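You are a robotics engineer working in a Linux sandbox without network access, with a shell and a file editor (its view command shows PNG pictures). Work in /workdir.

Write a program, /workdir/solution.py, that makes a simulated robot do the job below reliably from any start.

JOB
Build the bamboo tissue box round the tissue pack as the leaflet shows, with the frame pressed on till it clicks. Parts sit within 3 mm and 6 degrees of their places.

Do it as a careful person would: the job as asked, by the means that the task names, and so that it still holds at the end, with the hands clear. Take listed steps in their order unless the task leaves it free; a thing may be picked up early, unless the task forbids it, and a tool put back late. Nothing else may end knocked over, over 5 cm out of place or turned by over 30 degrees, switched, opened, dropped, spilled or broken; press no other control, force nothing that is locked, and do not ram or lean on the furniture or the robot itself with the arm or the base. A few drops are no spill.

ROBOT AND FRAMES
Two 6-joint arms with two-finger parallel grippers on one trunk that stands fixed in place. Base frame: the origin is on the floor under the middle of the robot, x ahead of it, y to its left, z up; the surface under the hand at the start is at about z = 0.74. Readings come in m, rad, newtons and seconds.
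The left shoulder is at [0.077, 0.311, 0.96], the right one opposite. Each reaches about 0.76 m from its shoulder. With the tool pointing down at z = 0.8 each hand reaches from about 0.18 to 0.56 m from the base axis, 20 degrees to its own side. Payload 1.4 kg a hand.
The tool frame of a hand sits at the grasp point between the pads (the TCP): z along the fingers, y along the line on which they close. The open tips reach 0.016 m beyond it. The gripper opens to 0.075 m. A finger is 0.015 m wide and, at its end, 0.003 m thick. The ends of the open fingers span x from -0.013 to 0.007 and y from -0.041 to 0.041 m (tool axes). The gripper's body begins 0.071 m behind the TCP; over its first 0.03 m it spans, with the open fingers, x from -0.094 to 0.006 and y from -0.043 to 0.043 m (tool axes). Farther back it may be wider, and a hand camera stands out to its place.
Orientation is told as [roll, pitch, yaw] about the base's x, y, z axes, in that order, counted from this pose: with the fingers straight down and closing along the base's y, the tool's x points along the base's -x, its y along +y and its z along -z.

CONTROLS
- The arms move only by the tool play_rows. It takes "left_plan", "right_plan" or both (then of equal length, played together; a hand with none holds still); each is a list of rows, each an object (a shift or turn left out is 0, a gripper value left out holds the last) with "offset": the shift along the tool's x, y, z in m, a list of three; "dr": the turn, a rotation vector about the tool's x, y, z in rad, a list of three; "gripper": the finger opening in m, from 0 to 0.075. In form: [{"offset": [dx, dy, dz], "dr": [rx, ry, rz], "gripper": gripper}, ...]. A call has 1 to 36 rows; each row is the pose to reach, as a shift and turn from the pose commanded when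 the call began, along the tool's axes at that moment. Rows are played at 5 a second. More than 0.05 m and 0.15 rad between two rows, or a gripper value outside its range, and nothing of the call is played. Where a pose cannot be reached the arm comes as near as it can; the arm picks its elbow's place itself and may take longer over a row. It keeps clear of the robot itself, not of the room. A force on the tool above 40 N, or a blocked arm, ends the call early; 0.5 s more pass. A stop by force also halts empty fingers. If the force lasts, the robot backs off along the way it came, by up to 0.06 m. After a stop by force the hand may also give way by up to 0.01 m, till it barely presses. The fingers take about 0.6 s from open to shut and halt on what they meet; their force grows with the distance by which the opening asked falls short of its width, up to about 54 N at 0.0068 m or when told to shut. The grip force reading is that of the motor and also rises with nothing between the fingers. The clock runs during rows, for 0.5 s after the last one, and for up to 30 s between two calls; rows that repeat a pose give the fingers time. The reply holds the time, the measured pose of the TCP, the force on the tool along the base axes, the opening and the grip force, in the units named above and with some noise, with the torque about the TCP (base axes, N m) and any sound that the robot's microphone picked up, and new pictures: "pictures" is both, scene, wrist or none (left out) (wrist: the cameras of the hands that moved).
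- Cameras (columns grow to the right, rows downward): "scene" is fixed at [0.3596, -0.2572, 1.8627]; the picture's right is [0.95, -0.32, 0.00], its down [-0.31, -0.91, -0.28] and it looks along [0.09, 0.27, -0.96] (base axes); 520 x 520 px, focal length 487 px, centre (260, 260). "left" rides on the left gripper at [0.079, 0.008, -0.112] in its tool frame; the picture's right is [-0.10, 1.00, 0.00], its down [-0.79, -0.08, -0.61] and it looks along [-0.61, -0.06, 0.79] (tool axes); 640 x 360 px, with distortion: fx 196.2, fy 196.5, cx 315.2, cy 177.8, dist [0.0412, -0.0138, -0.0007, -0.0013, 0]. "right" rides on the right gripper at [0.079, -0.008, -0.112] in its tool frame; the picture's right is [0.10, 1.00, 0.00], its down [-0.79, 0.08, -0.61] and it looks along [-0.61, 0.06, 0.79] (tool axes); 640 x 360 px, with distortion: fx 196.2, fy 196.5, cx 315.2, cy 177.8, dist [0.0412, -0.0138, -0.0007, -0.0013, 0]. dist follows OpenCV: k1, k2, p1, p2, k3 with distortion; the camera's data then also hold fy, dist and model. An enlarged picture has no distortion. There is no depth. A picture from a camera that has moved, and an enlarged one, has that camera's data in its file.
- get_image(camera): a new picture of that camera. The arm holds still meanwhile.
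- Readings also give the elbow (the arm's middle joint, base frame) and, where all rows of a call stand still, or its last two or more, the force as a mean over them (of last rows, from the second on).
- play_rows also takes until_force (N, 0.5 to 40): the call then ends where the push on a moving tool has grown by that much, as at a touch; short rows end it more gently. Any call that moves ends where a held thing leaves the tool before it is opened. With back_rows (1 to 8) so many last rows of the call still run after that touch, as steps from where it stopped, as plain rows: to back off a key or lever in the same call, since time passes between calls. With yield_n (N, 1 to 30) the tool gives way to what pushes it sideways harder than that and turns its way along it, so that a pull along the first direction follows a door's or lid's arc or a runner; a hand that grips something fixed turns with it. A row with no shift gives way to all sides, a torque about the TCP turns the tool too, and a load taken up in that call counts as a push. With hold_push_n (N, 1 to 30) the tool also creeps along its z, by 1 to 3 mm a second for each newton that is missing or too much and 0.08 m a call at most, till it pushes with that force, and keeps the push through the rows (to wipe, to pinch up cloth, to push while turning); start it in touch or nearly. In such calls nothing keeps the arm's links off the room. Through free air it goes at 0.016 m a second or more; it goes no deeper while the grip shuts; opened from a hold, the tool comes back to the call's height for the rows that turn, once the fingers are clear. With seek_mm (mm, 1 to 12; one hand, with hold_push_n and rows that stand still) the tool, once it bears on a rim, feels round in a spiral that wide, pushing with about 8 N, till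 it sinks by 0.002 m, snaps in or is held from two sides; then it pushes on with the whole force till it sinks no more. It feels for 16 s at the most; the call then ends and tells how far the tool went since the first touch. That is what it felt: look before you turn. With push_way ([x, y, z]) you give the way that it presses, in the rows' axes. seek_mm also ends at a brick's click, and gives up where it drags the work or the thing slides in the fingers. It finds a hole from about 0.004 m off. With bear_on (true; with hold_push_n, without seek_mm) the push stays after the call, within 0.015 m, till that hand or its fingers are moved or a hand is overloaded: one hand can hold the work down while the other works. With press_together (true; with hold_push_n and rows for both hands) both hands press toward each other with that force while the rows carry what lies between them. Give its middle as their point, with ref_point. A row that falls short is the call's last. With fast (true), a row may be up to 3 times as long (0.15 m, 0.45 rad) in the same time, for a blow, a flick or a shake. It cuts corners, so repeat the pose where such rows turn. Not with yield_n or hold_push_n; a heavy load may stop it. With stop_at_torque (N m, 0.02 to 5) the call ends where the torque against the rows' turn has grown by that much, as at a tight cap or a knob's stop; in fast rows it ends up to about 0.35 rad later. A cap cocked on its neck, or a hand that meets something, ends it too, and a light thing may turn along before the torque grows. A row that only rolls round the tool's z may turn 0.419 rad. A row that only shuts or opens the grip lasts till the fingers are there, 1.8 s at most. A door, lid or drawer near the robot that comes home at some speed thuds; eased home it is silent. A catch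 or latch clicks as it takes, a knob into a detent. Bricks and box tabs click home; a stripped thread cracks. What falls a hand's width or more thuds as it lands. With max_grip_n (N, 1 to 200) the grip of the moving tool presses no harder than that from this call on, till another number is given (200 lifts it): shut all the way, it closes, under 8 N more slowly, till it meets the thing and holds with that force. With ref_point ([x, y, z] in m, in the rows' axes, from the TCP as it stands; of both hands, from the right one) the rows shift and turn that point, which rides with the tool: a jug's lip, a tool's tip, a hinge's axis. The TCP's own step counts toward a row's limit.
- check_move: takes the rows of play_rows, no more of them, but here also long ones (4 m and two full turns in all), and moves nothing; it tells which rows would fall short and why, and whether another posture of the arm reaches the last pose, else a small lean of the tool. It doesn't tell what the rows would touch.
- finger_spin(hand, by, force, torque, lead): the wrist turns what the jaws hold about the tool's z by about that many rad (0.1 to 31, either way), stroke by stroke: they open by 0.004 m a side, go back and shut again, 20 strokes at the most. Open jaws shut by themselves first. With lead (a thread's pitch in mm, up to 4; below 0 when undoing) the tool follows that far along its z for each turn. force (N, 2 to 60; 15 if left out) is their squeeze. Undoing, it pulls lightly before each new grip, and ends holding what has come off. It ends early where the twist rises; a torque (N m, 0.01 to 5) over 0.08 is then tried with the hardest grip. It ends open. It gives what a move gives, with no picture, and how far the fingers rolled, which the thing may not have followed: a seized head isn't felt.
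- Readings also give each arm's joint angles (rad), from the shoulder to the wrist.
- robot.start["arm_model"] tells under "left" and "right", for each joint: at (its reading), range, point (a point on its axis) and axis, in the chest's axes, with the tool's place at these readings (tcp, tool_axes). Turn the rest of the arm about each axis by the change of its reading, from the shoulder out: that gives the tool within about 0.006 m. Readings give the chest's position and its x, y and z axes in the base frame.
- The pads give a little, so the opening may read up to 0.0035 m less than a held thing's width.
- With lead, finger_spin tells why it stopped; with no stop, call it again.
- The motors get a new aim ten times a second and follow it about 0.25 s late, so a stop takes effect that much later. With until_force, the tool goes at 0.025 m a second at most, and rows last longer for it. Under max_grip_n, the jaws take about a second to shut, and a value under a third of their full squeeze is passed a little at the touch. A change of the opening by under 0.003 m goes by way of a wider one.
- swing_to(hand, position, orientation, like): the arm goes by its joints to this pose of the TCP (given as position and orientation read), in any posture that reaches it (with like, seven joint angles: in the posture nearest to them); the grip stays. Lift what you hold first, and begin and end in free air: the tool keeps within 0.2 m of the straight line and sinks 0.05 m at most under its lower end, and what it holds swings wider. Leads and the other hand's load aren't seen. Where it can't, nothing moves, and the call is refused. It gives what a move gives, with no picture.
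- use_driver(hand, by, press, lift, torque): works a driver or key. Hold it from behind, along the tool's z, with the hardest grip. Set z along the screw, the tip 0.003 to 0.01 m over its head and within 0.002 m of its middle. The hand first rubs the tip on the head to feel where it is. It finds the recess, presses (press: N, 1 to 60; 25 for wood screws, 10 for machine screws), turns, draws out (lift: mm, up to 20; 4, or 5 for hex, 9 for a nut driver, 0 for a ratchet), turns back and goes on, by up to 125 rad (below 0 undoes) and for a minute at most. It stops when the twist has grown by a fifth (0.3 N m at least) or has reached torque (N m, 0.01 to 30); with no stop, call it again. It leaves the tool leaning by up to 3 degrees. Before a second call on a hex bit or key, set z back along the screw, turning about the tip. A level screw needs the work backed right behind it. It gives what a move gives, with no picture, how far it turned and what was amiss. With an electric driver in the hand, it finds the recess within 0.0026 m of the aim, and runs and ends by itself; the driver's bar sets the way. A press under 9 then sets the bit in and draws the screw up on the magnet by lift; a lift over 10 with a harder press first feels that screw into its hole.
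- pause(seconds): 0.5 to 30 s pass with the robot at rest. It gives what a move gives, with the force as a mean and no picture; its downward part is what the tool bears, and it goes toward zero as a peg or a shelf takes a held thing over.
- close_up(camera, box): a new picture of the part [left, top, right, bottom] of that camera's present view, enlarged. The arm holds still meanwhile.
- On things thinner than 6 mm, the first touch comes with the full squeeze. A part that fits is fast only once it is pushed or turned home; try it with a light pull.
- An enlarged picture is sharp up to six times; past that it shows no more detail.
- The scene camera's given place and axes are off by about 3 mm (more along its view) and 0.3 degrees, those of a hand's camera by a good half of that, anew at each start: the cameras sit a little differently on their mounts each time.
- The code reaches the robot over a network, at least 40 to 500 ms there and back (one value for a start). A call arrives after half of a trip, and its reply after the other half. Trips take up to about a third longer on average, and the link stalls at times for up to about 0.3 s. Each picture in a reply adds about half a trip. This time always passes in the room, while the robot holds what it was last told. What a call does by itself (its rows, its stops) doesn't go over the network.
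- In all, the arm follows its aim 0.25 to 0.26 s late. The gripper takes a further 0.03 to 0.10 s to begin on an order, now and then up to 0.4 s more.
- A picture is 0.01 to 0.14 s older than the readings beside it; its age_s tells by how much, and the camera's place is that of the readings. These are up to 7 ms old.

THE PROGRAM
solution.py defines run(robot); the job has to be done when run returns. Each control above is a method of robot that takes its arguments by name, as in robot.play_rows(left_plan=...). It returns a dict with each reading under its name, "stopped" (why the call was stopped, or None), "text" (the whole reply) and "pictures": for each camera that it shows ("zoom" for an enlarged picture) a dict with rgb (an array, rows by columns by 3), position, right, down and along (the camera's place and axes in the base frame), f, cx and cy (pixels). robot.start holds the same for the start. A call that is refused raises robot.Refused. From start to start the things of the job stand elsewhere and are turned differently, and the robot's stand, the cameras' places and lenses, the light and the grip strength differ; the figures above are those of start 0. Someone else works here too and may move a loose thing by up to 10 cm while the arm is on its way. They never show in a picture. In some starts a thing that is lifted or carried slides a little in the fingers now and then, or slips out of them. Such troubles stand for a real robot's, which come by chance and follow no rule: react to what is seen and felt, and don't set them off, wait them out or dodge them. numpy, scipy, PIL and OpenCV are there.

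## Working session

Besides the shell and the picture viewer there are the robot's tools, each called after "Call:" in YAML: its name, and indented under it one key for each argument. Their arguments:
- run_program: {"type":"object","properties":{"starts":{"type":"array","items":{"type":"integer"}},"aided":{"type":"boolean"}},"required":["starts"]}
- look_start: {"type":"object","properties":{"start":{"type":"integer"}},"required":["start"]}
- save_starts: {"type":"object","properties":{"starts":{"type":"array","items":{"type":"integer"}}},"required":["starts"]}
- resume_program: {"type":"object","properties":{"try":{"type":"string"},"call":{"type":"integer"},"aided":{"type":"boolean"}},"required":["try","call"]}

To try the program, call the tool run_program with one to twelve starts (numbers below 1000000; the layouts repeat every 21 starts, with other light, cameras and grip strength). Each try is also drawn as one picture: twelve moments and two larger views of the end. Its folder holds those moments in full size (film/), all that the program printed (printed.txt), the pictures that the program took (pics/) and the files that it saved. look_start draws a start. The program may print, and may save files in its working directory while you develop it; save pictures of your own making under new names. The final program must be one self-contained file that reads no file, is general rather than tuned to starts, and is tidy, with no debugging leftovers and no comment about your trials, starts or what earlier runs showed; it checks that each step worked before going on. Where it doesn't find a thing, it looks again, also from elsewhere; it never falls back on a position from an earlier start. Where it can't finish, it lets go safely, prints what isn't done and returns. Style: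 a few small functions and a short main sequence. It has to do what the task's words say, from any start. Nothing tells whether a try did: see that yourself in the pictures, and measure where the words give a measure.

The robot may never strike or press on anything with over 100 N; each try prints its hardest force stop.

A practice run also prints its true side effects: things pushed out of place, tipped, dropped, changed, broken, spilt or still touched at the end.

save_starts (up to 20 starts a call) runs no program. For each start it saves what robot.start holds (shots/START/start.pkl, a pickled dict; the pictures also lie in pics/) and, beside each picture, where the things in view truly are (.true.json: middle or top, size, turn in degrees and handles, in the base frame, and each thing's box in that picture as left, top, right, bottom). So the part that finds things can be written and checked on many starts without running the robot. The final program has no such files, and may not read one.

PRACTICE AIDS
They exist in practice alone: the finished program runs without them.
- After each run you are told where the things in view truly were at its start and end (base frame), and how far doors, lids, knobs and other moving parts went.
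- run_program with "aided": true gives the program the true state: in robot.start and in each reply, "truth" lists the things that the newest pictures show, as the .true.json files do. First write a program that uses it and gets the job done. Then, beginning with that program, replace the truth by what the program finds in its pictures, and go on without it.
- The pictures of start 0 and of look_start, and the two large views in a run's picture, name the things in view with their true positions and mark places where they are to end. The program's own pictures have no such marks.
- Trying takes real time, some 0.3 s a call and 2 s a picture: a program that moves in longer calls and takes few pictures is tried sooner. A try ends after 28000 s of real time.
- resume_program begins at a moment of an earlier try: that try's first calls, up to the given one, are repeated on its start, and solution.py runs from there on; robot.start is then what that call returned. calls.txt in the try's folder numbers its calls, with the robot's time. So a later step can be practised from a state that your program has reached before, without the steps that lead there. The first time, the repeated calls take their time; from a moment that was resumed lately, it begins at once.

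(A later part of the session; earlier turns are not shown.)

```bash
cd /workdir; cat src/d_bench.py
```

```text
# ---------------------------------------------------------------- what lies where on the table

NEAR_CORNER, FAR_CORNER = np.array([0.1, -0.76]), np.array([0.96, 0.76])
CELL = 0.002
GRID = tuple(((FAR_CORNER - NEAR_CORNER) / CELL).round().astype(int))
SLACK = {"post": (0.3, 0.3, 0, 5, 5, 25), "short": (1.5, 0.5, 0, 20, 0, 5), "long": (1, 0.5, 0, 20, 0, 5)}
FALLEN = (7, 7, 7, 80, 80, 80)
LOOSE = ("frame", "lid", "stand", "rack", "board", "plate", "pack")


class Trouble(Exception):
    """A step did not go as planned."""


def cells(points):
    return np.clip(((points[..., :2] - NEAR_CORNER) / CELL).round().astype(int), 0, np.array(GRID) - 1)


def paint(image, indices, value):
    cv2.fillConvexPoly(image, cv2.convexHull(indices[:, ::-1].astype(np.int32)), value)


def grown(image, width):
    size = 2 * round(width / CELL) + 1
    return cv2.dilate(image, cv2.getStructuringElement(cv2.MORPH_ELLIPSE, (size, size)))


def slack(body):
    """How far a body may lie from where it was last seen: shifts and turns along its own axes."""
    return np.array(FALLEN if body.fallen else SLACK.get(body.kind, (1.2, 1.2, 0, 0, 0, 12))) / 1000


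def levelled(at, height=TABLE):
    return flat(*at[:2, 3], height, yaw_of(at))


def as_packed(kind, at):
    """A thing as it comes with the kit, with the parts that stand in it."""
    body = Body(kind, at)
    if kind == "stand":
        return [body] + [Body("post", at @ flat(x / 1000, 0, 0.018), body) for x in STAND_PLACES]
    if kind == "rack":
        kinds = ("short", "short", "long", "long")
        return [body] + [Body(k, at @ flat(0, y / 1000, 0.006), body) for k, y in zip(kinds, RACK_PLACES)]
    return [body]


def moved_to(group, at):
    motion = at @ inv(group[0].pose)
    return [Body(body.kind, motion @ body.pose) for body in group]


def shadow(view, points):
    """Where the camera sees these points against the table."""
    eye = view.camera[:3, 3]
    return eye + (points - eye) * (TABLE - eye[2]) / (points[:, 2:] - eye[2])


def plan_view(view):
    """The picture's colours, laid out on the table's grid."""
    spots = np.dstack([*(np.indices(GRID) * CELL + NEAR_CORNER[:, None, None]), np.full(GRID, TABLE)])
    pixels = view.project(spots)
    return sample(view.colours, pixels) * view.inside(pixels, 0)[..., None].astype(np.float32)


def likely_poses(view, colours, group, count=3):
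    """The poses at which the group's silhouette best matches the plan view."""
    start, half = group[0].pose, 80
    contrast = np.maximum(colours[..., WOOD], colours[..., WHITE] * (len(group) > 1)) - colours[..., GREEN]
    if group[0].shape.colour == WHITE:
        contrast = colours[..., WHITE] - colours[..., GREEN]
    found = []
    for yaw in np.arange(-12, 12) * math.pi / 24:
        at = pose(start[:3, 3], rot(Z * yaw) @ start[:3, :3])
        inner = np.zeros((2 * half + 1,) * 2, np.float32)
        for body in moved_to(group, at):
            for solid in body.solids():
                paint(inner, ((shadow(view, solid) - at[:3, 3])[:, :2] / CELL).round() + half, 1)
        rim = grown(inner, 0.008) - inner
        score = cv2.filter2D(contrast, -1, inner / inner.sum() - rim / rim.sum(), borderType=cv2.BORDER_CONSTANT)
        for _ in range(count):
            cell = np.array(np.unravel_index(score.argmax(), GRID))
            found.append((score.max(), pose((*(cell * CELL + NEAR_CORNER), at[2, 3]), at[:3, :3])))
            cv2.circle(score, (int(cell[1]), int(cell[0])), 25, -9, -1)
    best = []
    for score, at in sorted(found, key=lambda pair: -pair[0]):
        if score > 0.6 and len(best) < count and all(norm(at[:3, 3] - other[:3, 3]) > 0.04 for other in best):
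            best.append(at)
    return best


def box_round(pixels, size, least, aspect=1.0):
    """A part of a picture that holds these pixels, to be enlarged."""
    low, high = np.clip(pixels.min(axis=0), 0, size), np.clip(pixels.max(axis=0), 0, size)
    extent = np.minimum(max(least, *((high - low) * (1, aspect))) / np.array([1, aspect]), size)
    corner = np.clip((low + high - extent) / 2, 0, size - extent)
    return [int(v) for v in (*corner, *(corner + extent))]


def fit_group(view, group, others, shift, turn):
    """Fits a thing and what stands in it to a picture; gives the share of its edges found, and its parts' poses."""
    middle = pose(group[0].pose[:3, 3])
    scale = Freedom(group, middle, np.r_[0.006 * (middle - view.camera)[:3, 3], 0, 0, 0][:, None])
    whole = Freedom(group, middle, (shift, shift, 0, 0, 0, turn))
    fit = Fit(view, group + others, [scale, whole] + [Freedom([body], body.pose, slack(body)) for body in group[1:]])
    return fit.support(*group), [inv(fit.motions()[0]) @ fit.pose_of(body) for body in group]


class Relief:
    """The heights of some bodies over the table's grid, with a narrow and with a wide margin round them."""

    def __init__(self, bodies):
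        heights = np.full(GRID, TABLE, np.float32)
        for solid in sorted((solid for body in bodies for solid in body.solids()), key=lambda s: s[:, 2].max()):
            paint(heights, cells(solid), float(solid[:, 2].max()))
        self.narrow, self.wide = grown(heights, 0.002), grown(heights, 0.008) + 0.005

    def clears(self, points, wide=False):
        rows, columns = cells(points).T
        return bool((points[:, 2] > (self.wide if wide else self.narrow)[rows, columns]).all())


class Overhead:
    """The fixed camera."""

    def __init__(self, robot):
        self.robot, self.view = robot, None

    def overview(self):
        self.view = View(self.robot.get_image(camera="scene")["pictures"]["scene"])
        return self.view

    def picture(self, points):
        pixels = self.view.project(points)
        box = box_round(np.vstack([pixels - 8, pixels + 8]), self.view.size, 88)
        return View(self.robot.close_up(camera="scene", box=box)["pictures"]["zoom"])


class Bench:
    """The things on the table, as last seen."""

    def __init__(self):
        self.bodies = []

    def all(self, *kinds):
        return [body for body in self.bodies if body.kind in kinds]

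    def group(self, body):
        return [body] + [other for other in self.bodies if other.base is body]

    def without(self, *bodies):
        return [body for body in self.bodies if body not in bodies]

    def shift(self, body, at):
        motion = at @ inv(body.pose)
        for member in self.group(body):
            member.pose = motion @ member.pose

    def drop(self, body):
        """Takes a part to have fallen straight down on what lies under it."""
        body.pose, body.base, body.fallen = landed(body.kind, body.pose, Z, self.without(body)), None, True

    def search(self, camera, view, colours, group):
        """Looks for a group all over the table; gives the close-up in which it was found, or None."""
        others, known, kind, trials = self.without(*group), group[0] in self.bodies, group[0].kind, []
        quarters, halves = (0, 1) if kind in ("rack", "board") else (0,), (0, 2) if kind == "rack" and not known else (0,)
        for at in likely_poses(view, colours, moved_to(group, levelled(group[0].pose))):
            trials += [fit_group(view, moved_to(group, turned(at, k)), others, 0.006, 0.08) for k in quarters]
            if max(support for support, _ in trials) > 0.8:
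                break
        for _, (at, *_) in sorted(trials, key=lambda trial: -trial[0])[:2]:
            near = camera.picture(np.vstack([body.points() for body in moved_to(group, at)]))
            fits = [fit_group(near, moved_to(group, turned(at, k)), others, 0.003, 0.04) for k in halves]
            support, poses = max(fits, key=lambda trial: trial[0])
            print("search", kind, np.round([t[0] for t in trials], 2), np.round([t[0] for t in fits], 2))  # DEBUG
            if support > 0.68:
                for body, at in zip(group, [guessed.pose for guessed in moved_to(group, poses[0])] if known else poses):
                    body.pose = at
                return near
        return None

    def survey(self, camera, kinds):
        """Finds those of these things that are not yet known or have been moved; gives the kinds still missing."""
        view = camera.overview()
        colours, sought, missing = plan_view(view), [], []
        blank_out(view, colours, [body for body in self.bodies if (body.base or body).kind not in kinds and body.pose[2, 3] < TABLE + 0.02])
        for kind in kinds:
            known = self.all(kind)
            if not known:
                sought.append(as_packed(kind, flat(0.5, 0, TABLE)))
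            else:
                group = self.group(known[0])
                support, poses = fit_group(view, group, self.without(*group), 0.003, 0.03)
                print("still", kind, round(support, 2), mm(gap_between(poses[0], group[0].pose)))  # DEBUG
                if support > 0.75 and norm(gap_between(poses[0], group[0].pose)[:3]) < 0.005:
                    blank_out(view, colours, group)
                else:
                    sought.append(group)
        for group in sought:
            near = self.search(camera, view, colours, group)
            if near is None:
                missing.append(group[0].kind)
                continue
            blank_out(view, colours, group)
            if group[0] not in self.bodies:
                self.bodies += group
                for post in [body for body in group if body.kind == "post"]:
                    post.pose = find_grooves(near, post, self.without(post))[1]
        return missing


def blank_out(view, colours, bodies):
    for body in bodies:
        for solid in body.solids():
            paint(colours, cells(shadow(view, solid)), (0, 0, 0, 1))


def fit_alone(view, body, at, others):
    """Fits a part to a picture from this pose; gives the share of its edges found, and its pose."""
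    guess = Body(body.kind, at)
    fit = Fit(view, [guess] + others, [Freedom([guess], at, slack(body))])
    return fit.support(guess), fit.pose_of(guess)


def find_grooves(view, post, others):
    """The best fit of all the ways in which a post can face."""
    ends = [post.pose] if upright(post.pose) else [post.pose, post.pose @ pose(Z * 0.075, rot(X * math.pi))]
    fits = [fit_alone(view, post, turned(at, quarter), others) for at in ends for quarter in range(4)]
    print("grooves", np.round([s[0] for s in fits], 2))  # DEBUG
    return max(fits, key=lambda fit: fit[0])


# ---------------------------------------------------------------- parts that have fallen


def landed(kind, at, way, others):
    """Where a part lies once it has come down along this line on its nearest face, far enough to be borne under its middle."""
    axes, box, heights = np.vstack([at[:3, :3].T, -at[:3, :3].T]), hull_points(kind), Relief(others).narrow
    lean = np.cross(axes[axes[:, 2].argmax()], Z)
    level = rot(lean * math.asin(norm(lean)) / (norm(lean) + 1e-9)) @ at[:3, :3]
    at = pose(apply(at, box.mean(axis=0)) - level @ box.mean(axis=0), level)
    levels = apply(at, box)[:, 2]
    underside = box[levels < levels.min() + 1e-4]
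    for height in np.linspace(TABLE + 0.12, TABLE, 121):
        trial = shifted(at, way / way[2] * (height - levels.min()))
        borne = underside[heights[tuple(cells(apply(trial, underside)).T)] > height - 0.0005]
        if len(borne) and (np.abs(borne.mean(axis=0) - underside.mean(axis=0)) < np.ptp(underside, axis=0) / 4 + 1e-6).all():
            break
    return trial


def aligned(view, bodies):
    """Copies of the bodies, moved to where this picture shows them."""
    groups = [[other for other in bodies if (other.base or other) is body] for body in bodies if not body.base]
    fit = Fit(view, bodies, [Freedom(group, group[0].pose, (0.003, 0.003, 0.002, 0, 0, 0.015)) for group in groups])
    return [Body(body.kind, fit.pose_of(body)) for body in bodies]


def clues(view, bodies, colour):
    """What the bodies leave unexplained in a picture: edges, as cosine and sine of their doubled angle, and patches of a colour."""
    down, right = np.gradient(view.tint, axis=(0, 1))
    edges = ((right + 1j * down) ** 2).sum(axis=2)
    edges *= cv2.dilate(view.colours[..., colour], np.ones((3, 3))) / (np.abs(edges) + 0.002)
    edges = np.dstack([edges.real, edges.imag])
    for pixel in view.project(Outline(view, bodies).points):
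        cv2.circle(edges, pixel.round().astype(int), 3, (0, 0), -1)
    edges, colours = cv2.pyrDown(edges), cv2.pyrDown(view.colours)
    pixels = 2 * np.indices(edges.shape[:2])[::-1].reshape(2, -1).T
    due = cast(view.camera[:3, 3], view.rays(pixels), bodies)[1].reshape(edges.shape[:2])
    return edges[..., 0], edges[..., 1], colours[..., colour] * np.where(due == colour, 1, 1.6).astype(np.float32) - 1


def templates(view, body):
    """What a body adds to each kind of clue, about the pixel of its middle."""
    outline, middle = Outline(view, [body]), view.project(body.points().mean(axis=0))
    half = int(np.abs(view.project(body.points()) - middle).max() / 2) + 2
    edges, patch = np.zeros((2 * half + 1,) * 2, np.complex64), np.zeros((2 * half + 1,) * 2, np.float32)
    offsets = ((view.project(outline.points) - middle) / 2).round().astype(int) + half
    np.add.at(edges, tuple(offsets.T[::-1]), (outline.normals @ (1, 1j)) ** 2 * outline.weights)
    for solid in body.solids():
        paint(patch, ((view.project(solid) - middle) / 2).round()[:, ::-1] + half, 1)
    return edges.real, edges.imag, patch * float(outline.weights.sum() / patch.sum() / 2)


def likely_falls(view, kind, centre, others):
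    """For each way in which a part may be turned, how well it explains a picture of this place at best, and in which pose."""
    images, eye = clues(view, aligned(view, others), SHAPES[kind].colour), view.camera[:3, 3]
    middle = np.vstack(SHAPES[kind].corners).mean(axis=0)
    for lean, yaw in itertools.product((0, math.pi / 2) if kind == "post" else (0,), np.arange(48) * math.pi / 48):
        turn = rot(Z * yaw) @ rot(X * lean)
        kernels = templates(view, Body(kind, pose(centre - turn @ middle, turn)))
        score = sum(cv2.filter2D(image, -1, kernel, borderType=cv2.BORDER_CONSTANT) for image, kernel in zip(images, kernels))
        _, peak, _, pixel = cv2.minMaxLoc(score)
        ray = view.rays(2 * np.array([pixel]))[0]
        yield peak, pose(eye + ray * (centre[2] - eye[2]) / ray[2] - turn @ middle, turn)


def find_at(camera, body, poses, others):
    """Tells whether a fallen part lies at one of these poses, and if so puts it there."""
    view = camera.picture(np.vstack([Body(body.kind, at).points() for at in poses]))
    others = aligned(view, others)
    fits = [(*fit_alone(view, body, at, others), at) for at in poses]
    print("   find_at", body.kind, [(round(float(s), 2), round(float(norm((found - at)[:3, 3]) * 1000))) for s, found, at in fits])  # DEBUG
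    fits = [(support, at) for support, found, at in fits if support > 0.75 and norm((found - at)[:2, 3]) < 0.01]
    if fits:
        body.pose = max(fits, key=lambda fit: fit[0])[1]
    return bool(fits)


def find_anywhere(camera, body, others):
    """Looks all over the table for a fallen part, and closely at the likeliest places; tells whether it was found."""
    matches, tried, guess = [], [], Body(body.kind, body.pose, fallen=True)
    for centre in np.array(list(itertools.product((0.36, 0.66), (-0.36, 0, 0.36), (TABLE + 0.03,)))):
        matches += likely_falls(camera.picture(centre + 0.24 * np.array([X, -X, Y, -Y])), body.kind, centre, others)
    for peak, at in sorted(matches, key=lambda match: -match[0]):
        if len(tried) < 5 and all(norm(gap_between(at, other) / (0.02, 0.02, 1, 1, 1, 1.6)) > 1 for other in tried):
            tried.append(at)
            view = camera.picture(Body(body.kind, at).points())
            sight, around = apply(at, hull_points(body.kind)).mean(axis=0) - view.camera[:3, 3], aligned(view, others)
            support, guess.pose = fit_alone(view, guess, landed(body.kind, at, sight, around), around)
            if body.kind == "post":
                support, guess.pose = find_grooves(view, guess, around)
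            print("   anywhere", body.kind, round(peak, 1), round(support, 2), guess.pose[:3, 3] * 1000, upright(guess.pose))  # DEBUG
            if support > 0.66:
                body.pose = landed(body.kind, guess.pose, sight, around)
                return True
    return False
```

```bash
cd /workdir; cat src/e_arm.py
```

```text
# ---------------------------------------------------------------- an arm that learns where its hand truly is

CRUISE = TABLE + 0.128
PLATFORM = np.array([0.17, 0.48, 0.865])
WIDE_OPEN = 0.075
ERROR_SPREAD = np.r_[[0.025] * 3, [0.05] * 3, [0.012] * 3, 0.006, 0.015, 0.002, [0.002] * 3, [0.008] * 3]
MODEL_NOISE = np.diag([0.0013] * 3 + [0.006] * 3) ** 2
OUTERMOST = np.vstack([HOUSING, blades(WIDE_OPEN)])
OUTERMOST = OUTERMOST[ConvexHull(OUTERMOST).vertices]
STICKING = np.array([0.0007] * 3 + [0.002] * 3)
IN_HAND = np.array([0.0006, 0.0003, 0.0004, 0.006, 0.012, 0.006])
SLID, PUSHED = np.array([0.004, 0.0003, 0.004, 0.006, 0.06, 0.006]), np.array([0.012, 0.012, 0, 0, 0, 0.15])
PARKS = {"back": (0.01, 0.58, 0.97), "aside": (0.19, 0.67, 0.95), "laden": (0.29, 0.47, 0.93)}


def read_pose(reply, hand):
    return pose(reply[hand + "_position"], Rotation.from_euler("xyz", reply[hand + "_orientation"]).as_matrix() @ DOWN)


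def tool_at(position, yaw=0.0, tilt=0.0, lean=0.0):
    """A tool pose from fingers-down: tilted about the closing line, leant across it, then turned."""
    return pose(position, rot(Z * yaw) @ rot(X * lean) @ rot(-Y * tilt) @ DOWN)


class Arm:
    """Poses given to an arm are true ones; it converts them with a model of its errors fitted to its pictures."""

    def __init__(self, robot, bench, hand):
        self.robot, self.bench, self.hand = robot, bench, hand
        self.reading = self.command = read_pose(robot.start, hand)
        self.lens = robot.start["pictures"][hand]
        self.mount = inv(self.reading) @ camera_pose(self.lens)
        self.gap, self.force, self.heard = WIDE_OPEN, np.zeros(3), ""
        self.load, self.grasp, self.grip, self.first_grip = None, None, None, None
        self.lag, self.adrift, self.parked, self.view = np.zeros(6), True, None, None
        self.shots, self.residue, self.covariance = [], np.zeros(6), np.diag(ERROR_SPREAD ** 2)
        self.set_errors(np.zeros(len(ERROR_SPREAD)))

    # the model: offsets of the joints, a shift that the joints share, a lean of the shoulder, an offset of the tool

    def set_errors(self, errors):
        shoulder = pose(SHOULDER[self.hand])
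        self.errors = errors
        self.root = shoulder @ pose(matrix=rot(errors[9:12])) @ inv(shoulder)
        self.end = nudged(np.eye(4), errors[12:])

    def model(self, q):
        """The tool's pose at these readings, and how it changes with the errors."""
        shares = joint_shares(self.hand, q)
        tool, points, axes = chain(self.hand, q + self.errors[:6] + shares @ self.errors[6:9])
        tool = self.root @ tool @ self.end
        joints = twists(tool, apply(self.root, points), axes @ self.root[:3, :3].T)
        own_axes = np.kron(np.eye(2), tool[:3, :3].T)
        return tool, np.vstack([joints, shares.T @ joints, twists(tool, SHOULDER[self.hand], np.eye(3)), own_axes]).T

    def learn(self, reading, tool, noise):
        q = inverse(self.hand, reading)[0]
        self.shots.append((q, tool, inv(MODEL_NOISE + noise)))
        for _ in range(2):
            information, pull = np.diag(ERROR_SPREAD ** -2.0), -self.errors / ERROR_SPREAD ** 2
            for angles, seen, weight in self.shots:
                expected, rates = self.model(angles)
                information = information + rates.T @ weight @ rates
                pull = pull + rates.T @ weight @ gap_between(seen, expected)
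            self.covariance = inv(information)
            self.set_errors(self.errors + self.covariance @ pull)
        self.residue = gap_between(tool, self.model(q)[0])

    def true(self, reading):
        return nudged(self.model(inverse(self.hand, reading)[0])[0], self.residue)

    @property
    def tool(self):
        return self.true(self.reading)

    def joints(self, tool, rounds=0):
        """The readings for a tool pose, refined in rounds, and the room left: in rad at the joints' ends, in dm of reach."""
        bare, shift = inv(self.root) @ nudged(tool, -self.residue) @ inv(self.end), self.errors[6:9]
        out = tool[:3, 3] - SHOULDER[self.hand]
        gain = shift[:2] @ out[:2] / norm(out[:2])
        q, spare = inverse(self.hand, shifted(bare, -shift), abs(gain))
        q = q - self.errors[:6]
        for _ in range(rounds):
            q = inverse(self.hand, bare, abs(gain) - gain)[0] - self.errors[:6] - joint_shares(self.hand, q) @ shift
        return q, min((q - Q_LOW).min(), (Q_HIGH - q).min(), 10 * (spare - 0.001))

    def room(self, tool):
        """The room left at a pose; none if the hand would meet the platform or the arm's own foot."""
        q, room = self.joints(tool)
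        if room < -0.02 or tool[0, 3] > 0.38:
            return room
        points = apply(forward(self.hand, q), OUTERMOST)
        foot = norm(points[:, :2] - SHOULDER[self.hand][:2], axis=1) < 0.09
        return -1.0 if foot.any() or (np.abs(points) < PLATFORM).all(axis=1).any() else room

    # free space

    def fits(self, tool, gap, relief):
        """Whether the hand and the forearm keep clear of the things at this pose."""
        if not (relief.clears(apply(tool, blades(gap))) and relief.clears(apply(tool, HOUSING), wide=True)):
            return False
        elbow, wrist, hand = chain(self.hand, inverse(self.hand, tool)[0])[1][2:5]
        spine = np.vstack([np.linspace(wrist, hand, 4), np.linspace(wrist, (wrist + elbow) / 2, 6)])
        return relief.clears((spine[:, None] + LINK).reshape(-1, 3), wide=True)

    def within_reach(self, tool, room=0.03):
        """This pose, drawn toward the shoulder or away from it as far as needed."""
        inward = (SHOULDER[self.hand] - tool[:3, 3]) * (1, 1, 0)
        inward *= math.copysign(1 / norm(inward), norm(inward) - 0.38)
        return next((t for t in (shifted(tool, inward * d) for d in np.arange(0, 0.2, 0.005)) if self.room(t) > room), None)

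    def way_up(self, tool, cargo):
        """Poses that raise the hand, and these points riding with it, above everything on the table."""
        rise = CRUISE - apply(tool, np.vstack([OUTERMOST, cargo]))[:, 2].min()
        poses = [tool]
        for _ in range(math.ceil(rise / 0.015)):
            poses.append(self.within_reach(shifted(poses[-1], Z * 0.015), 0.0))
            if poses[-1] is None:
                return None
        return poses

    def cargo(self):
        return apply(self.grip, np.vstack(self.load.shape.corners)) if self.load else np.zeros((0, 3))

    # moving

    def note(self, reply):
        self.reading, self.gap = read_pose(reply, self.hand), reply[self.hand + "_finger_gap"]
        self.force = np.array(reply.get(self.hand + "_mean force", reply[self.hand + "_force"]))
        self.heard += " ".join(line for line in reply["text"].splitlines() if line.startswith("heard"))
        if self.load:
            self.load.pose = self.tool @ self.grip
        return reply

    def closed_on(self, grasp):
        return max(0.001, grasp.width - 0.006) < self.gap < grasp.width + 0.004

    def check_hold(self):
        if self.load and not self.closed_on(self.grasp):
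            body, self.load = self.load, None
            self.bench.drop(body)
            self.set_gap(self.grasp.gap)
            raise Trouble(f"the {body.kind} slipped out")

    def play(self, readings, gap=None, **options):
        """Plays poses as they are read; tells why it stopped, if it did."""
        self.parked = None
        for first in range(0, len(readings), 36):
            way = [self.command] + readings[first:first + 36]
            steps = [inv(self.command) @ reading for reading in way[1:]]
            rows = [{"offset": step[:3, 3].tolist(), "dr": rotvec(step).tolist()} for step in steps]
            if gap is not None:
                rows[0]["gripper"] = float(gap)
            reply = self.note(self.robot.play_rows(**{self.hand + "_plan": rows}, **options))
            self.command = way[-1]
            if "is now the measured one" in reply["text"]:
                self.command, self.adrift = self.reading, True
            elif reply["stopped"] or "out of reach" in reply["text"]:
                passed = [t for pair in zip(way, way[1:]) for t in between(*pair, 0.0005, 0.005)]
                self.command, self.adrift = min(passed, key=lambda t: norm(gap_between(t, self.reading) / STICKING)), True
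            self.check_hold()
            if reply["stopped"]:
                return reply["stopped"]
        return None

    def follow(self, poses, pace=0.04, rest=0, gap=None, **options):
        readings = [self.command]
        for tool in poses:
            q, room = self.joints(tool, 4)
            if room < -0.1:
                raise Trouble("the way is out of reach")
            readings += between(readings[-1], forward(self.hand, np.clip(q, Q_LOW, Q_HIGH)), pace, 0.14)
        return self.play(readings[1:] + readings[-1:] * rest, gap, **options)

    def line(self, goal, pace=0.02, **options):
        return self.follow(between(self.true(self.command), goal, pace), **options)

    def note_lag(self):
        """Notes, in free air, how far the hand hangs off its command, leaving out what is mere sticking."""
        lag = gap_between(self.true(self.command), self.tool)
        self.lag = lag - np.clip(lag, -STICKING, STICKING)

    def steer(self, goal, pace=0.004, **options):
        return self.line(nudged(goal, self.lag), pace, **options)

    def feel(self, goal, force):
        """Steers on till something holds the hand; a stop from which it gets on again was mere friction."""
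        for _ in range(4):
            start = self.reading
            if not self.steer(goal, until_force=force):
                return True
            if norm(self.reading[:3, 3] - start[:3, 3]) < 0.002:
                break
        return False

    def set_gap(self, gap, **options):
        self.play([self.command], gap, **options)

    def settle(self, reading):
        """Commands a pose outright, in free air, so that the command is known again."""
        angles = Rotation.from_matrix(reading[:3, :3] @ DOWN).as_euler("xyz")
        self.note(self.robot.swing_to(hand=self.hand, position=reading[:3, 3].tolist(), orientation=angles.tolist()))
        self.command, self.adrift = reading, False

    def travel(self, goal, gap=None):
        """Goes up, across above everything, and down to the goal."""
        cargo = self.cargo()
        up, down = self.way_up(self.true(self.command), cargo), self.way_up(goal, cargo)
        if not (up and down):
            raise Trouble("no way up")
        start, end = self.joints(up[-1], 4)[0], self.joints(down[-1], 4)[0]
        count = math.ceil((np.abs(end - start).max() + np.abs(end - start).sum()) / 0.24)
        across = [nudged(self.model(q)[0], self.residue) for q in np.linspace(start, end, count + 1)[1:-1]]
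        across = [(self.way_up(tool, cargo) or [tool])[-1] for tool in across]
        rise, onward = up[2::2] + up[-1:], across + down[-1:] + down[-3:0:-2] + [goal, goal]
        if gap is None or len(up) == 1:
            stopped = self.follow(rise + onward, gap=gap)
        else:
            stopped = self.follow(rise) or self.follow(onward, gap=gap)
        if stopped:
            raise Trouble(stopped)
        if self.adrift:
            self.settle(self.command)
        self.note_lag()

    def park(self, place="back"):
        position = np.array(PARKS["laden" if self.load else place]) * (1, SIDE[self.hand], 1)
        out = position - SHOULDER[self.hand]
        if self.parked != place:
            self.travel(tool_at(position, math.atan2(out[1], out[0])))
            self.parked = place

    # looking

    def overview(self):
        return self.picture(apply(self.tool @ self.mount, [Z]), 640)

    def picture(self, points, least=160):
        """An enlarged view of these points, taken at rest."""
        self.note(self.robot.pause(seconds=0.5))
        self.check_hold()
        local = apply(inv(self.tool @ self.mount), points)
        pixels = self.lens["f"] * local[:, :2] / np.maximum(local[:, 2:], 0.02) + (self.lens["cx"], self.lens["cy"])
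        box = box_round(np.vstack([pixels - 20, pixels + 20]), np.array([640, 360]), least, 16 / 9)
        picture = self.robot.close_up(camera=self.hand, box=box)["pictures"]["zoom"]
        self.given = inv(self.reading) @ camera_pose(picture)  # DEBUG
        return View(picture, self.tool @ self.mount)

    def find_fingers(self):
        """Finds where the camera sits on the hand, from the fingertips in its picture."""
        view = self.picture(apply(self.tool, [(0, -0.045, 0.01), (0, 0.045, 0.01)]), 150)
        hand = gripper(self.tool, WIDE_OPEN)
        fit = Fit(view, hand, [Freedom(hand, self.tool, (0.0025, 0.0025, 0.0025, 0, 0, 0))])
        print("fingers", self.hand, round(fit.support(*hand), 2), fit.amount * 2.5, mm(gap_between(self.given, self.mount)))  # DEBUG
        if fit.support(*hand) < 0.6:
            return False
        offset = inv(self.tool) @ fit.motions()[0] @ self.tool
        self.mount = inv(offset) @ self.mount
        self.shots = [(q, seen @ offset, weight) for q, seen, weight in self.shots]
        return True

    def fit(self, view, things, doubt, loose):
        """Fits the things and the part in hand; the first freedom stands for the error in the hand's own pose."""
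        tool, held = self.tool, [self.load] if self.load else []
        freedoms = [Freedom(things, pose(tool[:3, 3]), doubt)]
        freedoms += [Freedom(self.bench.group(body), body.pose, loose.get(body, slack(body))) for body in things]
        freedoms += [Freedom(held, tool, loose.get(body, IN_HAND)) for body in held]
        return Fit(view, things + held + gripper(tool, self.gap), freedoms)

    def look(self, *focus, loose=(), least=320):
        """Fits the things in view to a picture of the focus; tells whether each of the focus was found."""
        view = self.picture(np.vstack([body.points() for body in focus]), least)
        tool, rates, loose = self.tool, self.model(inverse(self.hand, self.reading)[0])[1], dict(loose)
        in_view = [body.base or body for body in self.bench.bodies if body in focus or view.inside(view.project(body.points()), -30).any()]
        things = [body for body in self.bench.without(self.load) if (body.base or body) in in_view]
        things.sort(key=lambda body: body.base is not None)
        doubt = np.linalg.cholesky(rates @ self.covariance @ rates.T + MODEL_NOISE)
        if self.load:
            self.load.pose = tool @ self.first_grip
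        fit = self.fit(view, things, doubt, loose)
        for body in [body for body in focus if not body.base and not body.fallen and body not in loose]:
            group, wider = self.bench.group(body), {**loose, body: SLID if body is self.load else PUSHED}
            if body is self.load or fit.support(*group) < 0.8:
                other = self.fit(view, things, doubt, wider)
                print("   wide", body.kind, round(fit.support(*group), 2), round(other.support(*group), 2), round(other.score - fit.score, 1), mm(gap_between(inv(tool) @ other.pose_of(body), inv(tool) @ body.pose)))  # DEBUG
                risen = body is self.load and other.pose_of(body)[2, 3] > fit.pose_of(body)[2, 3]
                if other.support(*group) > fit.support(*group) + 0.1 and other.score > fit.score + 3 and not risen:
                    print("SHIFTED", body.kind)  # DEBUG
                    fit, loose = other, wider
        record(self, fit, focus)  # DEBUG
        needed = [0.3 if body is self.load else 0.62 if loose.get(body) is PUSHED else 0.45 for body in focus]
        if any(fit.support(*self.bench.group(body)) < share for body, share in zip(focus, needed)):
            return False
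        back = inv(fit.motions()[0])
        found = [body for body in things if body in focus or not body.base and fit.support(*self.bench.group(body)) > 0.45]
        for body, at in [(body, back @ fit.pose_of(body)) for body in found]:
            self.bench.shift(body, at)
            if body.fallen and body in focus and np.abs(body.points() - apply(levelled(at), np.vstack(body.shape.corners))).max() < 0.005:
                body.pose, body.fallen = levelled(at), False
        if things:
            self.learn(self.reading, back @ tool, doubt @ inv(fit.information)[:6, :6] @ doubt.T)
        if self.load:
            self.grip = inv(tool) @ fit.pose_of(self.load)
            self.first_grip = self.grip if self.load in loose else self.first_grip
            self.load.pose = self.tool @ self.grip
        self.view, view.camera = view, self.tool @ self.mount
        return True

    def calibrate(self):
        """Looks at the nearest things in several postures."""
        shoulder, fingers = SHOULDER[self.hand], False
        things = self.bench.all("stand", "rack", "board", "frame") or self.bench.bodies
        things = sorted(things, key=lambda body: norm(body.pose[:3, 3] - shoulder))[:2]
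        postures = ((0, 0, 0), (1.4, 0, 0), (1.2, 0.2, -0.4), (0, 0.4, 0), (-1.4, 0, 0), (0.3, 0, 0), (-0.6, 0.2, 0))
        for (roll, tilt, lean), thing in zip(postures, itertools.cycle(things)):
            way = thing.pose[:3, 3] - shoulder
            tool = tool_at((0, 0, 0), math.atan2(way[1], way[0]) + roll * SIDE[self.hand], tilt, lean * SIDE[self.hand])
            camera = tool @ self.mount
            aim = camera[:3, 3] + camera[:3, 2] * (camera[2, 3] + 0.17) / -camera[2, 2]
            tool = self.within_reach(shifted(tool, thing.pose[:3, 3] - aim), 0.15)
            if tool is None:
                continue
            self.travel(tool, gap=WIDE_OPEN)
            fingers = fingers or self.find_fingers()
            self.look(thing, least=480)
            if fingers and len(self.shots) >= 5:
                return
        if len(self.shots) < 3:
            raise Trouble(f"the {self.hand} hand's camera does not find the kit")
```

```bash
cd /workdir; cat src/f_plan.py
```

```text
# ---------------------------------------------------------------- planning grasps and moves

Grasp = namedtuple("Grasp", "tool width gap cost")
Move = namedtuple("Move", "arm grasp place cost")
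Pull = namedtuple("Pull", "arm tool stroke")

# For each hold: quarter turns, offset across the part, width there, opening, height of the tips, slides along it, cost.
HOLDS = {
    "board": [((0,), 0, 72, 75, 16, (0, 10, 20), 0)],
    "pack": [((0,), 0, 58, 71, 22, (0, 17, 34), 0)],
    "post": [((0, 1), 0, 20, 34, 48, (0,), 0)],
    "plate": [((0,), 0, 56, 66, 1.5, (0, 15, 30), 0), ((0, 2), 21, 14, 30, 1.5, (0,), 0.2)],
    "short": [((0,), 0, 4, 16, 61, (0, 12, 24), 0)],
    "long": [((0,), 0, 4, 16, 61, (0, 18, 36), 0)],
    "frame": [((0, 2), 49.5, 21, 36, 1.5, (0, 16, 32), 0), ((1, 3), 64.5, 21, 36, 1.5, (0, 18), 0.2)],
    "lid": [((0, 2), 30, 32, 48, 7.5, (0,), 0), ((1, 3), 45, 32, 50, 7.5, (0,), 0.5)],
    "rack": [((0, 2), 72.9, 14.2, 16.5, 13.5, (0, 24, 48), 0)],
    "stand": [((0,), 0, 50, 66, 6, (0, 55, 100), 0)],
}
TILTS = (0, 0.2, 0.4, 0.55, 0.7, 0.8, 0.95, -0.2, -0.4)
HOOKS = ((0, 0), (0.3, 0), (0.55, 0), (0.75, 0), (0.6, 1.57), (0.6, -1.57), (0.8, 1.57), (0.8, -1.57), (0.92, 1.57),
         (0.92, -1.57), (1.02, 1.4), (1.02, -1.4), (1.1, 1.3), (1.1, -1.3))
HOLDERS = {"post": "stand", "short": "rack", "long": "rack"}
WORK_AREA = np.array([(0.19, -0.58), (0.9, 0.58)])
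HANDIEST = np.array([0.3, 0.0])
EASY = 0.7


def on_tips(point, tool, tips=blades(0.0)):
    """The tool, turned as it is, with the lowest edge of its shut fingers, or of other tips, at this point."""
    tips = tips @ tool[:3, :3].T
    lowest = tips[tips[:, 2] < tips[:, 2].min() + 0.0005]
    return pose(point - np.r_[lowest[:, :2].mean(axis=0), lowest[:, 2].min()], tool[:3, :3])


@functools.cache
def grasps(kind):
    """The ways to hold a part, in its own frame."""
    out = []
    for quarters, offset, width, gap, height, slides, cost in HOLDS[kind]:
        for quarter, slide, flip, tilt in itertools.product(quarters, {s * d for d in slides for s in (-1, 1)}, (0, 1), TILTS):
            tool = tool_at((0, 0, 0), flip * math.pi, tilt)
            tool = shifted(pose((0, 0, on_tips(np.zeros(3), tool)[2, 3]), tool[:3, :3]), np.array([slide, offset, height]) / 1000)
            tool = shifted(tool, -tool[:3, 2] * (1, 1, 0) * (0.002 if kind == "post" else 0.009))
            out.append(Grasp(flat(0, 0, 0, quarter * math.pi / 2) @ tool, width / 1000, gap / 1000, cost + tilt ** 2 + abs(slide) / 80))
    return out


@functools.cache
def lying_grasps():
    """The ways to hold a post that lies on its side; those that slant toward its peg can stand it up."""
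    lying, turns = pose(Z * 0.01, rot(Y * math.pi / 2)), itertools.product((0, math.pi), (0.8, 0.7, 0.55, 0.3, 0, -0.4, -0.5))
    tools = [on_tips(np.array([0.042, 0, 0.003]), tool_at((0, 0, 0), yaw, tilt)) for yaw, tilt in turns]
    return [Grasp(inv(turned(lying, quarter)) @ tool, 0.02, 0.036, 0.5) for quarter in range(4) for tool in tools]


def free_spot(kind, at, relief):
    points = apply(at, hull_points(kind))
    points[:, 2] = TABLE + 0.006
    return relief.clears(points, wide=True) and ((points[:, :2] > WORK_AREA[0]) & (points[:, :2] < WORK_AREA[1])).all()


def accessible(arm, kind, at, grasp, relief):
    """Whether the arm can bring the part down to this pose from above, or take it up from there."""
    tool, cargo = at @ grasp.tool, apply(inv(grasp.tool), hull_points(kind))
    if not arm.fits(tool, grasp.gap, relief):
        return False
    way = arm.way_up(tool, cargo)
    if way is None:
        return False
    for lower, upper in zip(way, way[1:]):
        drawn_in = np.abs(upper - tool)[:2, 3].max() > 1e-6
        if drawn_in and not all(relief.clears(apply(t, cargo), wide=True) and arm.fits(t, grasp.gap, relief) for t in (lower, upper)):
            return False
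    return True


def catches(body, way):
    """Points behind those top edges of a part by which it can be drawn this way, each with its distance from the edge."""
    edges = body.shape.edges
    edges = edges[(np.abs(edges[:, [5, 8]]).max(axis=1) < 0.01) & (edges[:, 11] > 0.5) & (edges[:, 2] > 0.005)][::2]
    points, normals = apply(body.pose, edges[:, :3]), edges[:, 6:9] @ body.pose[:3, :3].T
    askew = np.abs(np.cross(points - body.pose[:3, 3], way)[:, 2]) / 0.03 + 8 * (1 + normals @ way)
    return [(points[k] + normals[k] * back - Z * depth, back) for k in np.argsort(askew)[:(askew < 1.3).sum()]
            for back, depth in ((0.008, 0.006), (0.014, 0.006), (0.019, 0.005))]


def distance(point, *hands):
    """How far a point lies from the shoulder of this hand, or else from the nearer one."""
    return min(norm(point[:2] - SHOULDER[hand][:2]) for hand in hands or SHOULDER)


def tightness(room):
    return 2.5 * max(0.0, 0.25 - room) if room > 0.035 else math.inf


class Planner:
    """Chooses arms, grasps and places from what the bench holds."""

    def __init__(self, bench, arms):
        self.bench, self.arms, self.site = bench, arms, flat(*HANDIEST, TABLE, math.pi / 4)

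    def choose_site(self):
        """Finds the handiest place for the box that the stand and the rack leave free."""
        relief = Relief(self.bench.all(*HOLDERS.values()))
        relief.wide = grown(relief.wide, 0.02)
        shifts = sorted(itertools.product(np.arange(0, 0.13, 0.01), np.arange(-0.14, 0.15, 0.01)), key=norm)
        sites = (flat(*(HANDIEST + shift), TABLE, math.pi / 4) for shift in shifts)
        self.site = next((at for at in sites if free_spot("board", at, relief)), self.site)

    def on_site(self, body):
        relief = Relief([body])
        relief.wide = grown(relief.wide, 0.012)
        return not free_spot("board", self.site, relief)

    def relief(self, body):
        return Relief(self.bench.without(*self.bench.group(body), *(arm.load for arm in self.arms)))

    def ranked(self, kind, at):
        """Each arm's grasps that are within its reach at this pose, the easiest first."""
        options = lying_grasps() if kind == "post" and not upright(at) else grasps(kind)
        moves = [Move(arm, grasp, at, grasp.cost + tightness(arm.room(at @ grasp.tool))) for arm in self.arms for grasp in options]
        return sorted((move for move in moves if move.cost < math.inf), key=lambda move: move.cost)

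    def takes(self, kind, at, relief):
        return (move for move in self.ranked(kind, at) if accessible(move.arm, kind, at, move.grasp, relief))

    def holds(self, body):
        """The grasp in which a part is held, or else those in which it can be taken."""
        held = [Move(arm, arm.grasp, None, 0.0) for arm in self.arms if arm.load is body]
        return held or list(self.takes(body.kind, body.pose, self.relief(body)))

    def carry(self, body, places, takes):
        """The easiest way to bring a part to one of these places in one grasp, or None."""
        relief = self.relief(body)
        moves = [take._replace(place=at, cost=take.cost + tightness(take.arm.room(at @ take.grasp.tool))) for take in takes for at in places]
        moves = sorted((move for move in moves if move.cost < math.inf), key=lambda move: move.cost)
        return next((move for move in moves if accessible(move.arm, body.kind, move.place, move.grasp, relief)), None)

    def spots(self, body):
        """Free places in a part's holder, or on the table if it has none."""
        if body.kind not in HOLDERS:
            return self.table_spots(body)
        holder, others = self.bench.all(HOLDERS[body.kind])[0], self.bench.without(body)
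        homes = [part.pose for part in as_packed(holder.kind, holder.pose)[1:]]
        homes = [at for at in homes if all(norm(at[:3, 3] - other.pose[:3, 3]) > 0.015 for other in others)]
        return [turned(at, quarter) for at in homes for quarter in range(0, 4, 1 if body.kind == "post" else 2)]

    def table_spots(self, body):
        """Free places on the table for a part with the same face down, those that are handy for an arm first."""
        relief, attitude = Relief(self.bench.without(body)), inv(levelled(body.pose)) @ landed(body.kind, body.pose, Z, [])
        relief.wide = grown(relief.wide, 0.016)
        grid = itertools.product(np.arange(0.26, 0.56, 0.04), np.arange(-0.48, 0.5, 0.04), np.arange(12) * math.pi / 6)
        spots = [flat(x, y, TABLE, yaw) @ attitude for x, y, yaw in grid if norm(self.site[:2, 3] - (x, y)) > 0.21]
        spots = [at for at in spots if free_spot(body.kind, at, relief)]
        return sorted(spots, key=lambda at: abs(distance(at[:3, 3]) - 0.38) + 0.3 * norm(at[:3, 3] - body.pose[:3, 3]))

    def stage(self, body, places, limit, takes):
        """A move to a free spot from which the part can go on to one of these places at less than the given cost."""
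        relief = self.relief(body)
        finals = [move for at in places for move in self.ranked(body.kind, at)
                  if move.cost < limit and accessible(move.arm, body.kind, at, move.grasp, relief)]
        for spot in self.spots(body)[:400] if takes and finals else ():
            onward = (m for m in finals if m.cost + tightness(m.arm.room(spot @ m.grasp.tool)) < limit)
            move = self.carry(body, [spot], takes[:12])
            if move and any(accessible(m.arm, body.kind, spot, m.grasp, relief) for m in onward):
                return move
        return None

    def stand_up(self, post):
        """A move that brings a lying post into its stand, else one that lays it where it can be stood up; or None."""
        takes, holes, relief = self.holds(post), self.spots(post), self.relief(post)
        turns = filter(None, (self.carry(post, [spot], takes) for spot in self.table_spots(post)[:400]))
        turns = (move for move in turns if self.carry(post, holes, [t for t in self.takes("post", move.place, relief) if t.cost < EASY]))
        return self.carry(post, holes, takes) or next(turns, None)

    def slides(self, body):
        """Shifts over the table, toward the robot or sideways, that meet nothing."""
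        relief = self.relief(body)
        for way in (rot(Z * k * math.pi / 12) @ X for k in range(5, 20)):
            shifts = (way * length for length in np.arange(0.015, 0.25, 0.015))
            yield from itertools.takewhile(lambda shift: free_spot(body.kind, shifted(body.pose, shift), relief), shifts)

    def nearer(self, body):
        """Shifts of a part, or of its holder, that bring it within reach, short ones to easy grasps first."""
        group = self.bench.group(body.base or body)
        options = [(shift, self.ranked(body.kind, shifted(body.pose, shift))[:8]) for shift in self.slides(group[0])]
        for shift, moves in sorted((pair for pair in options if pair[1]), key=lambda pair: pair[1][0].cost + 5 * norm(pair[0])):
            relief = Relief(self.bench.without(*group) + [Body(b.kind, shifted(b.pose, shift)) for b in group if b is not body])
            if any(accessible(move.arm, body.kind, move.place, move.grasp, relief) for move in moves):
                yield shift

    def hook(self, body, stroke, laden):
        """A way to catch an edge of a part and draw it along, with shut fingers or what a laden arm holds; or None."""
        own, others, points = Relief([body]), self.relief(body), catches(body, stroke / norm(stroke))
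        tips = apply(laden.grip, laden.load.shape.edges[:, :3]) if laden else blades(0.0)
        arms = [arm for arm in ([laden] if laden else self.arms) if distance(body.pose[:3, 3], arm.hand) < distance(body.pose[:3, 3]) + 0.08]
        for (pitch, roll), arm, (point, back) in itertools.product(HOOKS, arms, points):
            out = body.pose[:3, 3] - SHOULDER[arm.hand]
            tool = on_tips(point, tool_at((0, 0, 0), math.atan2(out[1], out[0]), pitch) @ flat(0, 0, 0, roll), tips)
            whole = stroke * (1 + back / norm(stroke))
            path = [shifted(tool, whole * share) for share in np.linspace(0, 1, 6)]
            if (all(arm.room(t) > 0.03 for t in path) and own.clears(apply(tool, tips)) and arm.way_up(tool, tips)
                    and all(arm.fits(t, 0.0, others) and others.clears(apply(t, tips)) for t in path)):
                return Pull(arm, tool, whole)
        return None

    def pull(self, body, laden=None):
        """The first stroke toward where a part can be grasped, else any stroke that brings it nearer, or None."""
        middle = body.pose[:3, 3]
        short = [shift for shift in self.slides(body) if norm(shift) < 0.07 and distance(middle + shift) < distance(middle) - 0.005]
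        short.sort(key=lambda shift: distance(middle + shift))
        shifts = itertools.chain(itertools.islice(self.nearer(body), 20), short)
        return next(filter(None, (self.hook(body, shift * min(1.0, 0.08 / norm(shift)), laden) for shift in shifts)), None)

    def remote(self, body):
        """Whether a part lies so far off that bare fingers would hardly catch it."""
        if distance(body.pose[:3, 3]) < 0.68 or self.holds(body):
            return False
        pull = self.pull(body)
        return pull is None or -pull.tool[2, 2] < math.cos(0.85)

    def tow(self, holder, shifts):
        """A move that slides a stand or a rack by the first of these shifts that an arm can manage, or None."""
        takes, relief = list(self.takes(holder.kind, holder.pose, Relief(self.bench.without(holder)))), self.relief(holder)
        for shift in shifts if takes else ():
            way = between(holder.pose, shifted(holder.pose, shift), 0.02)
            move = self.carry(holder, way[-1:], takes)
            if move and all(move.arm.fits(at @ move.grasp.tool, move.grasp.gap, relief) for at in way):
                return move
        return None
```

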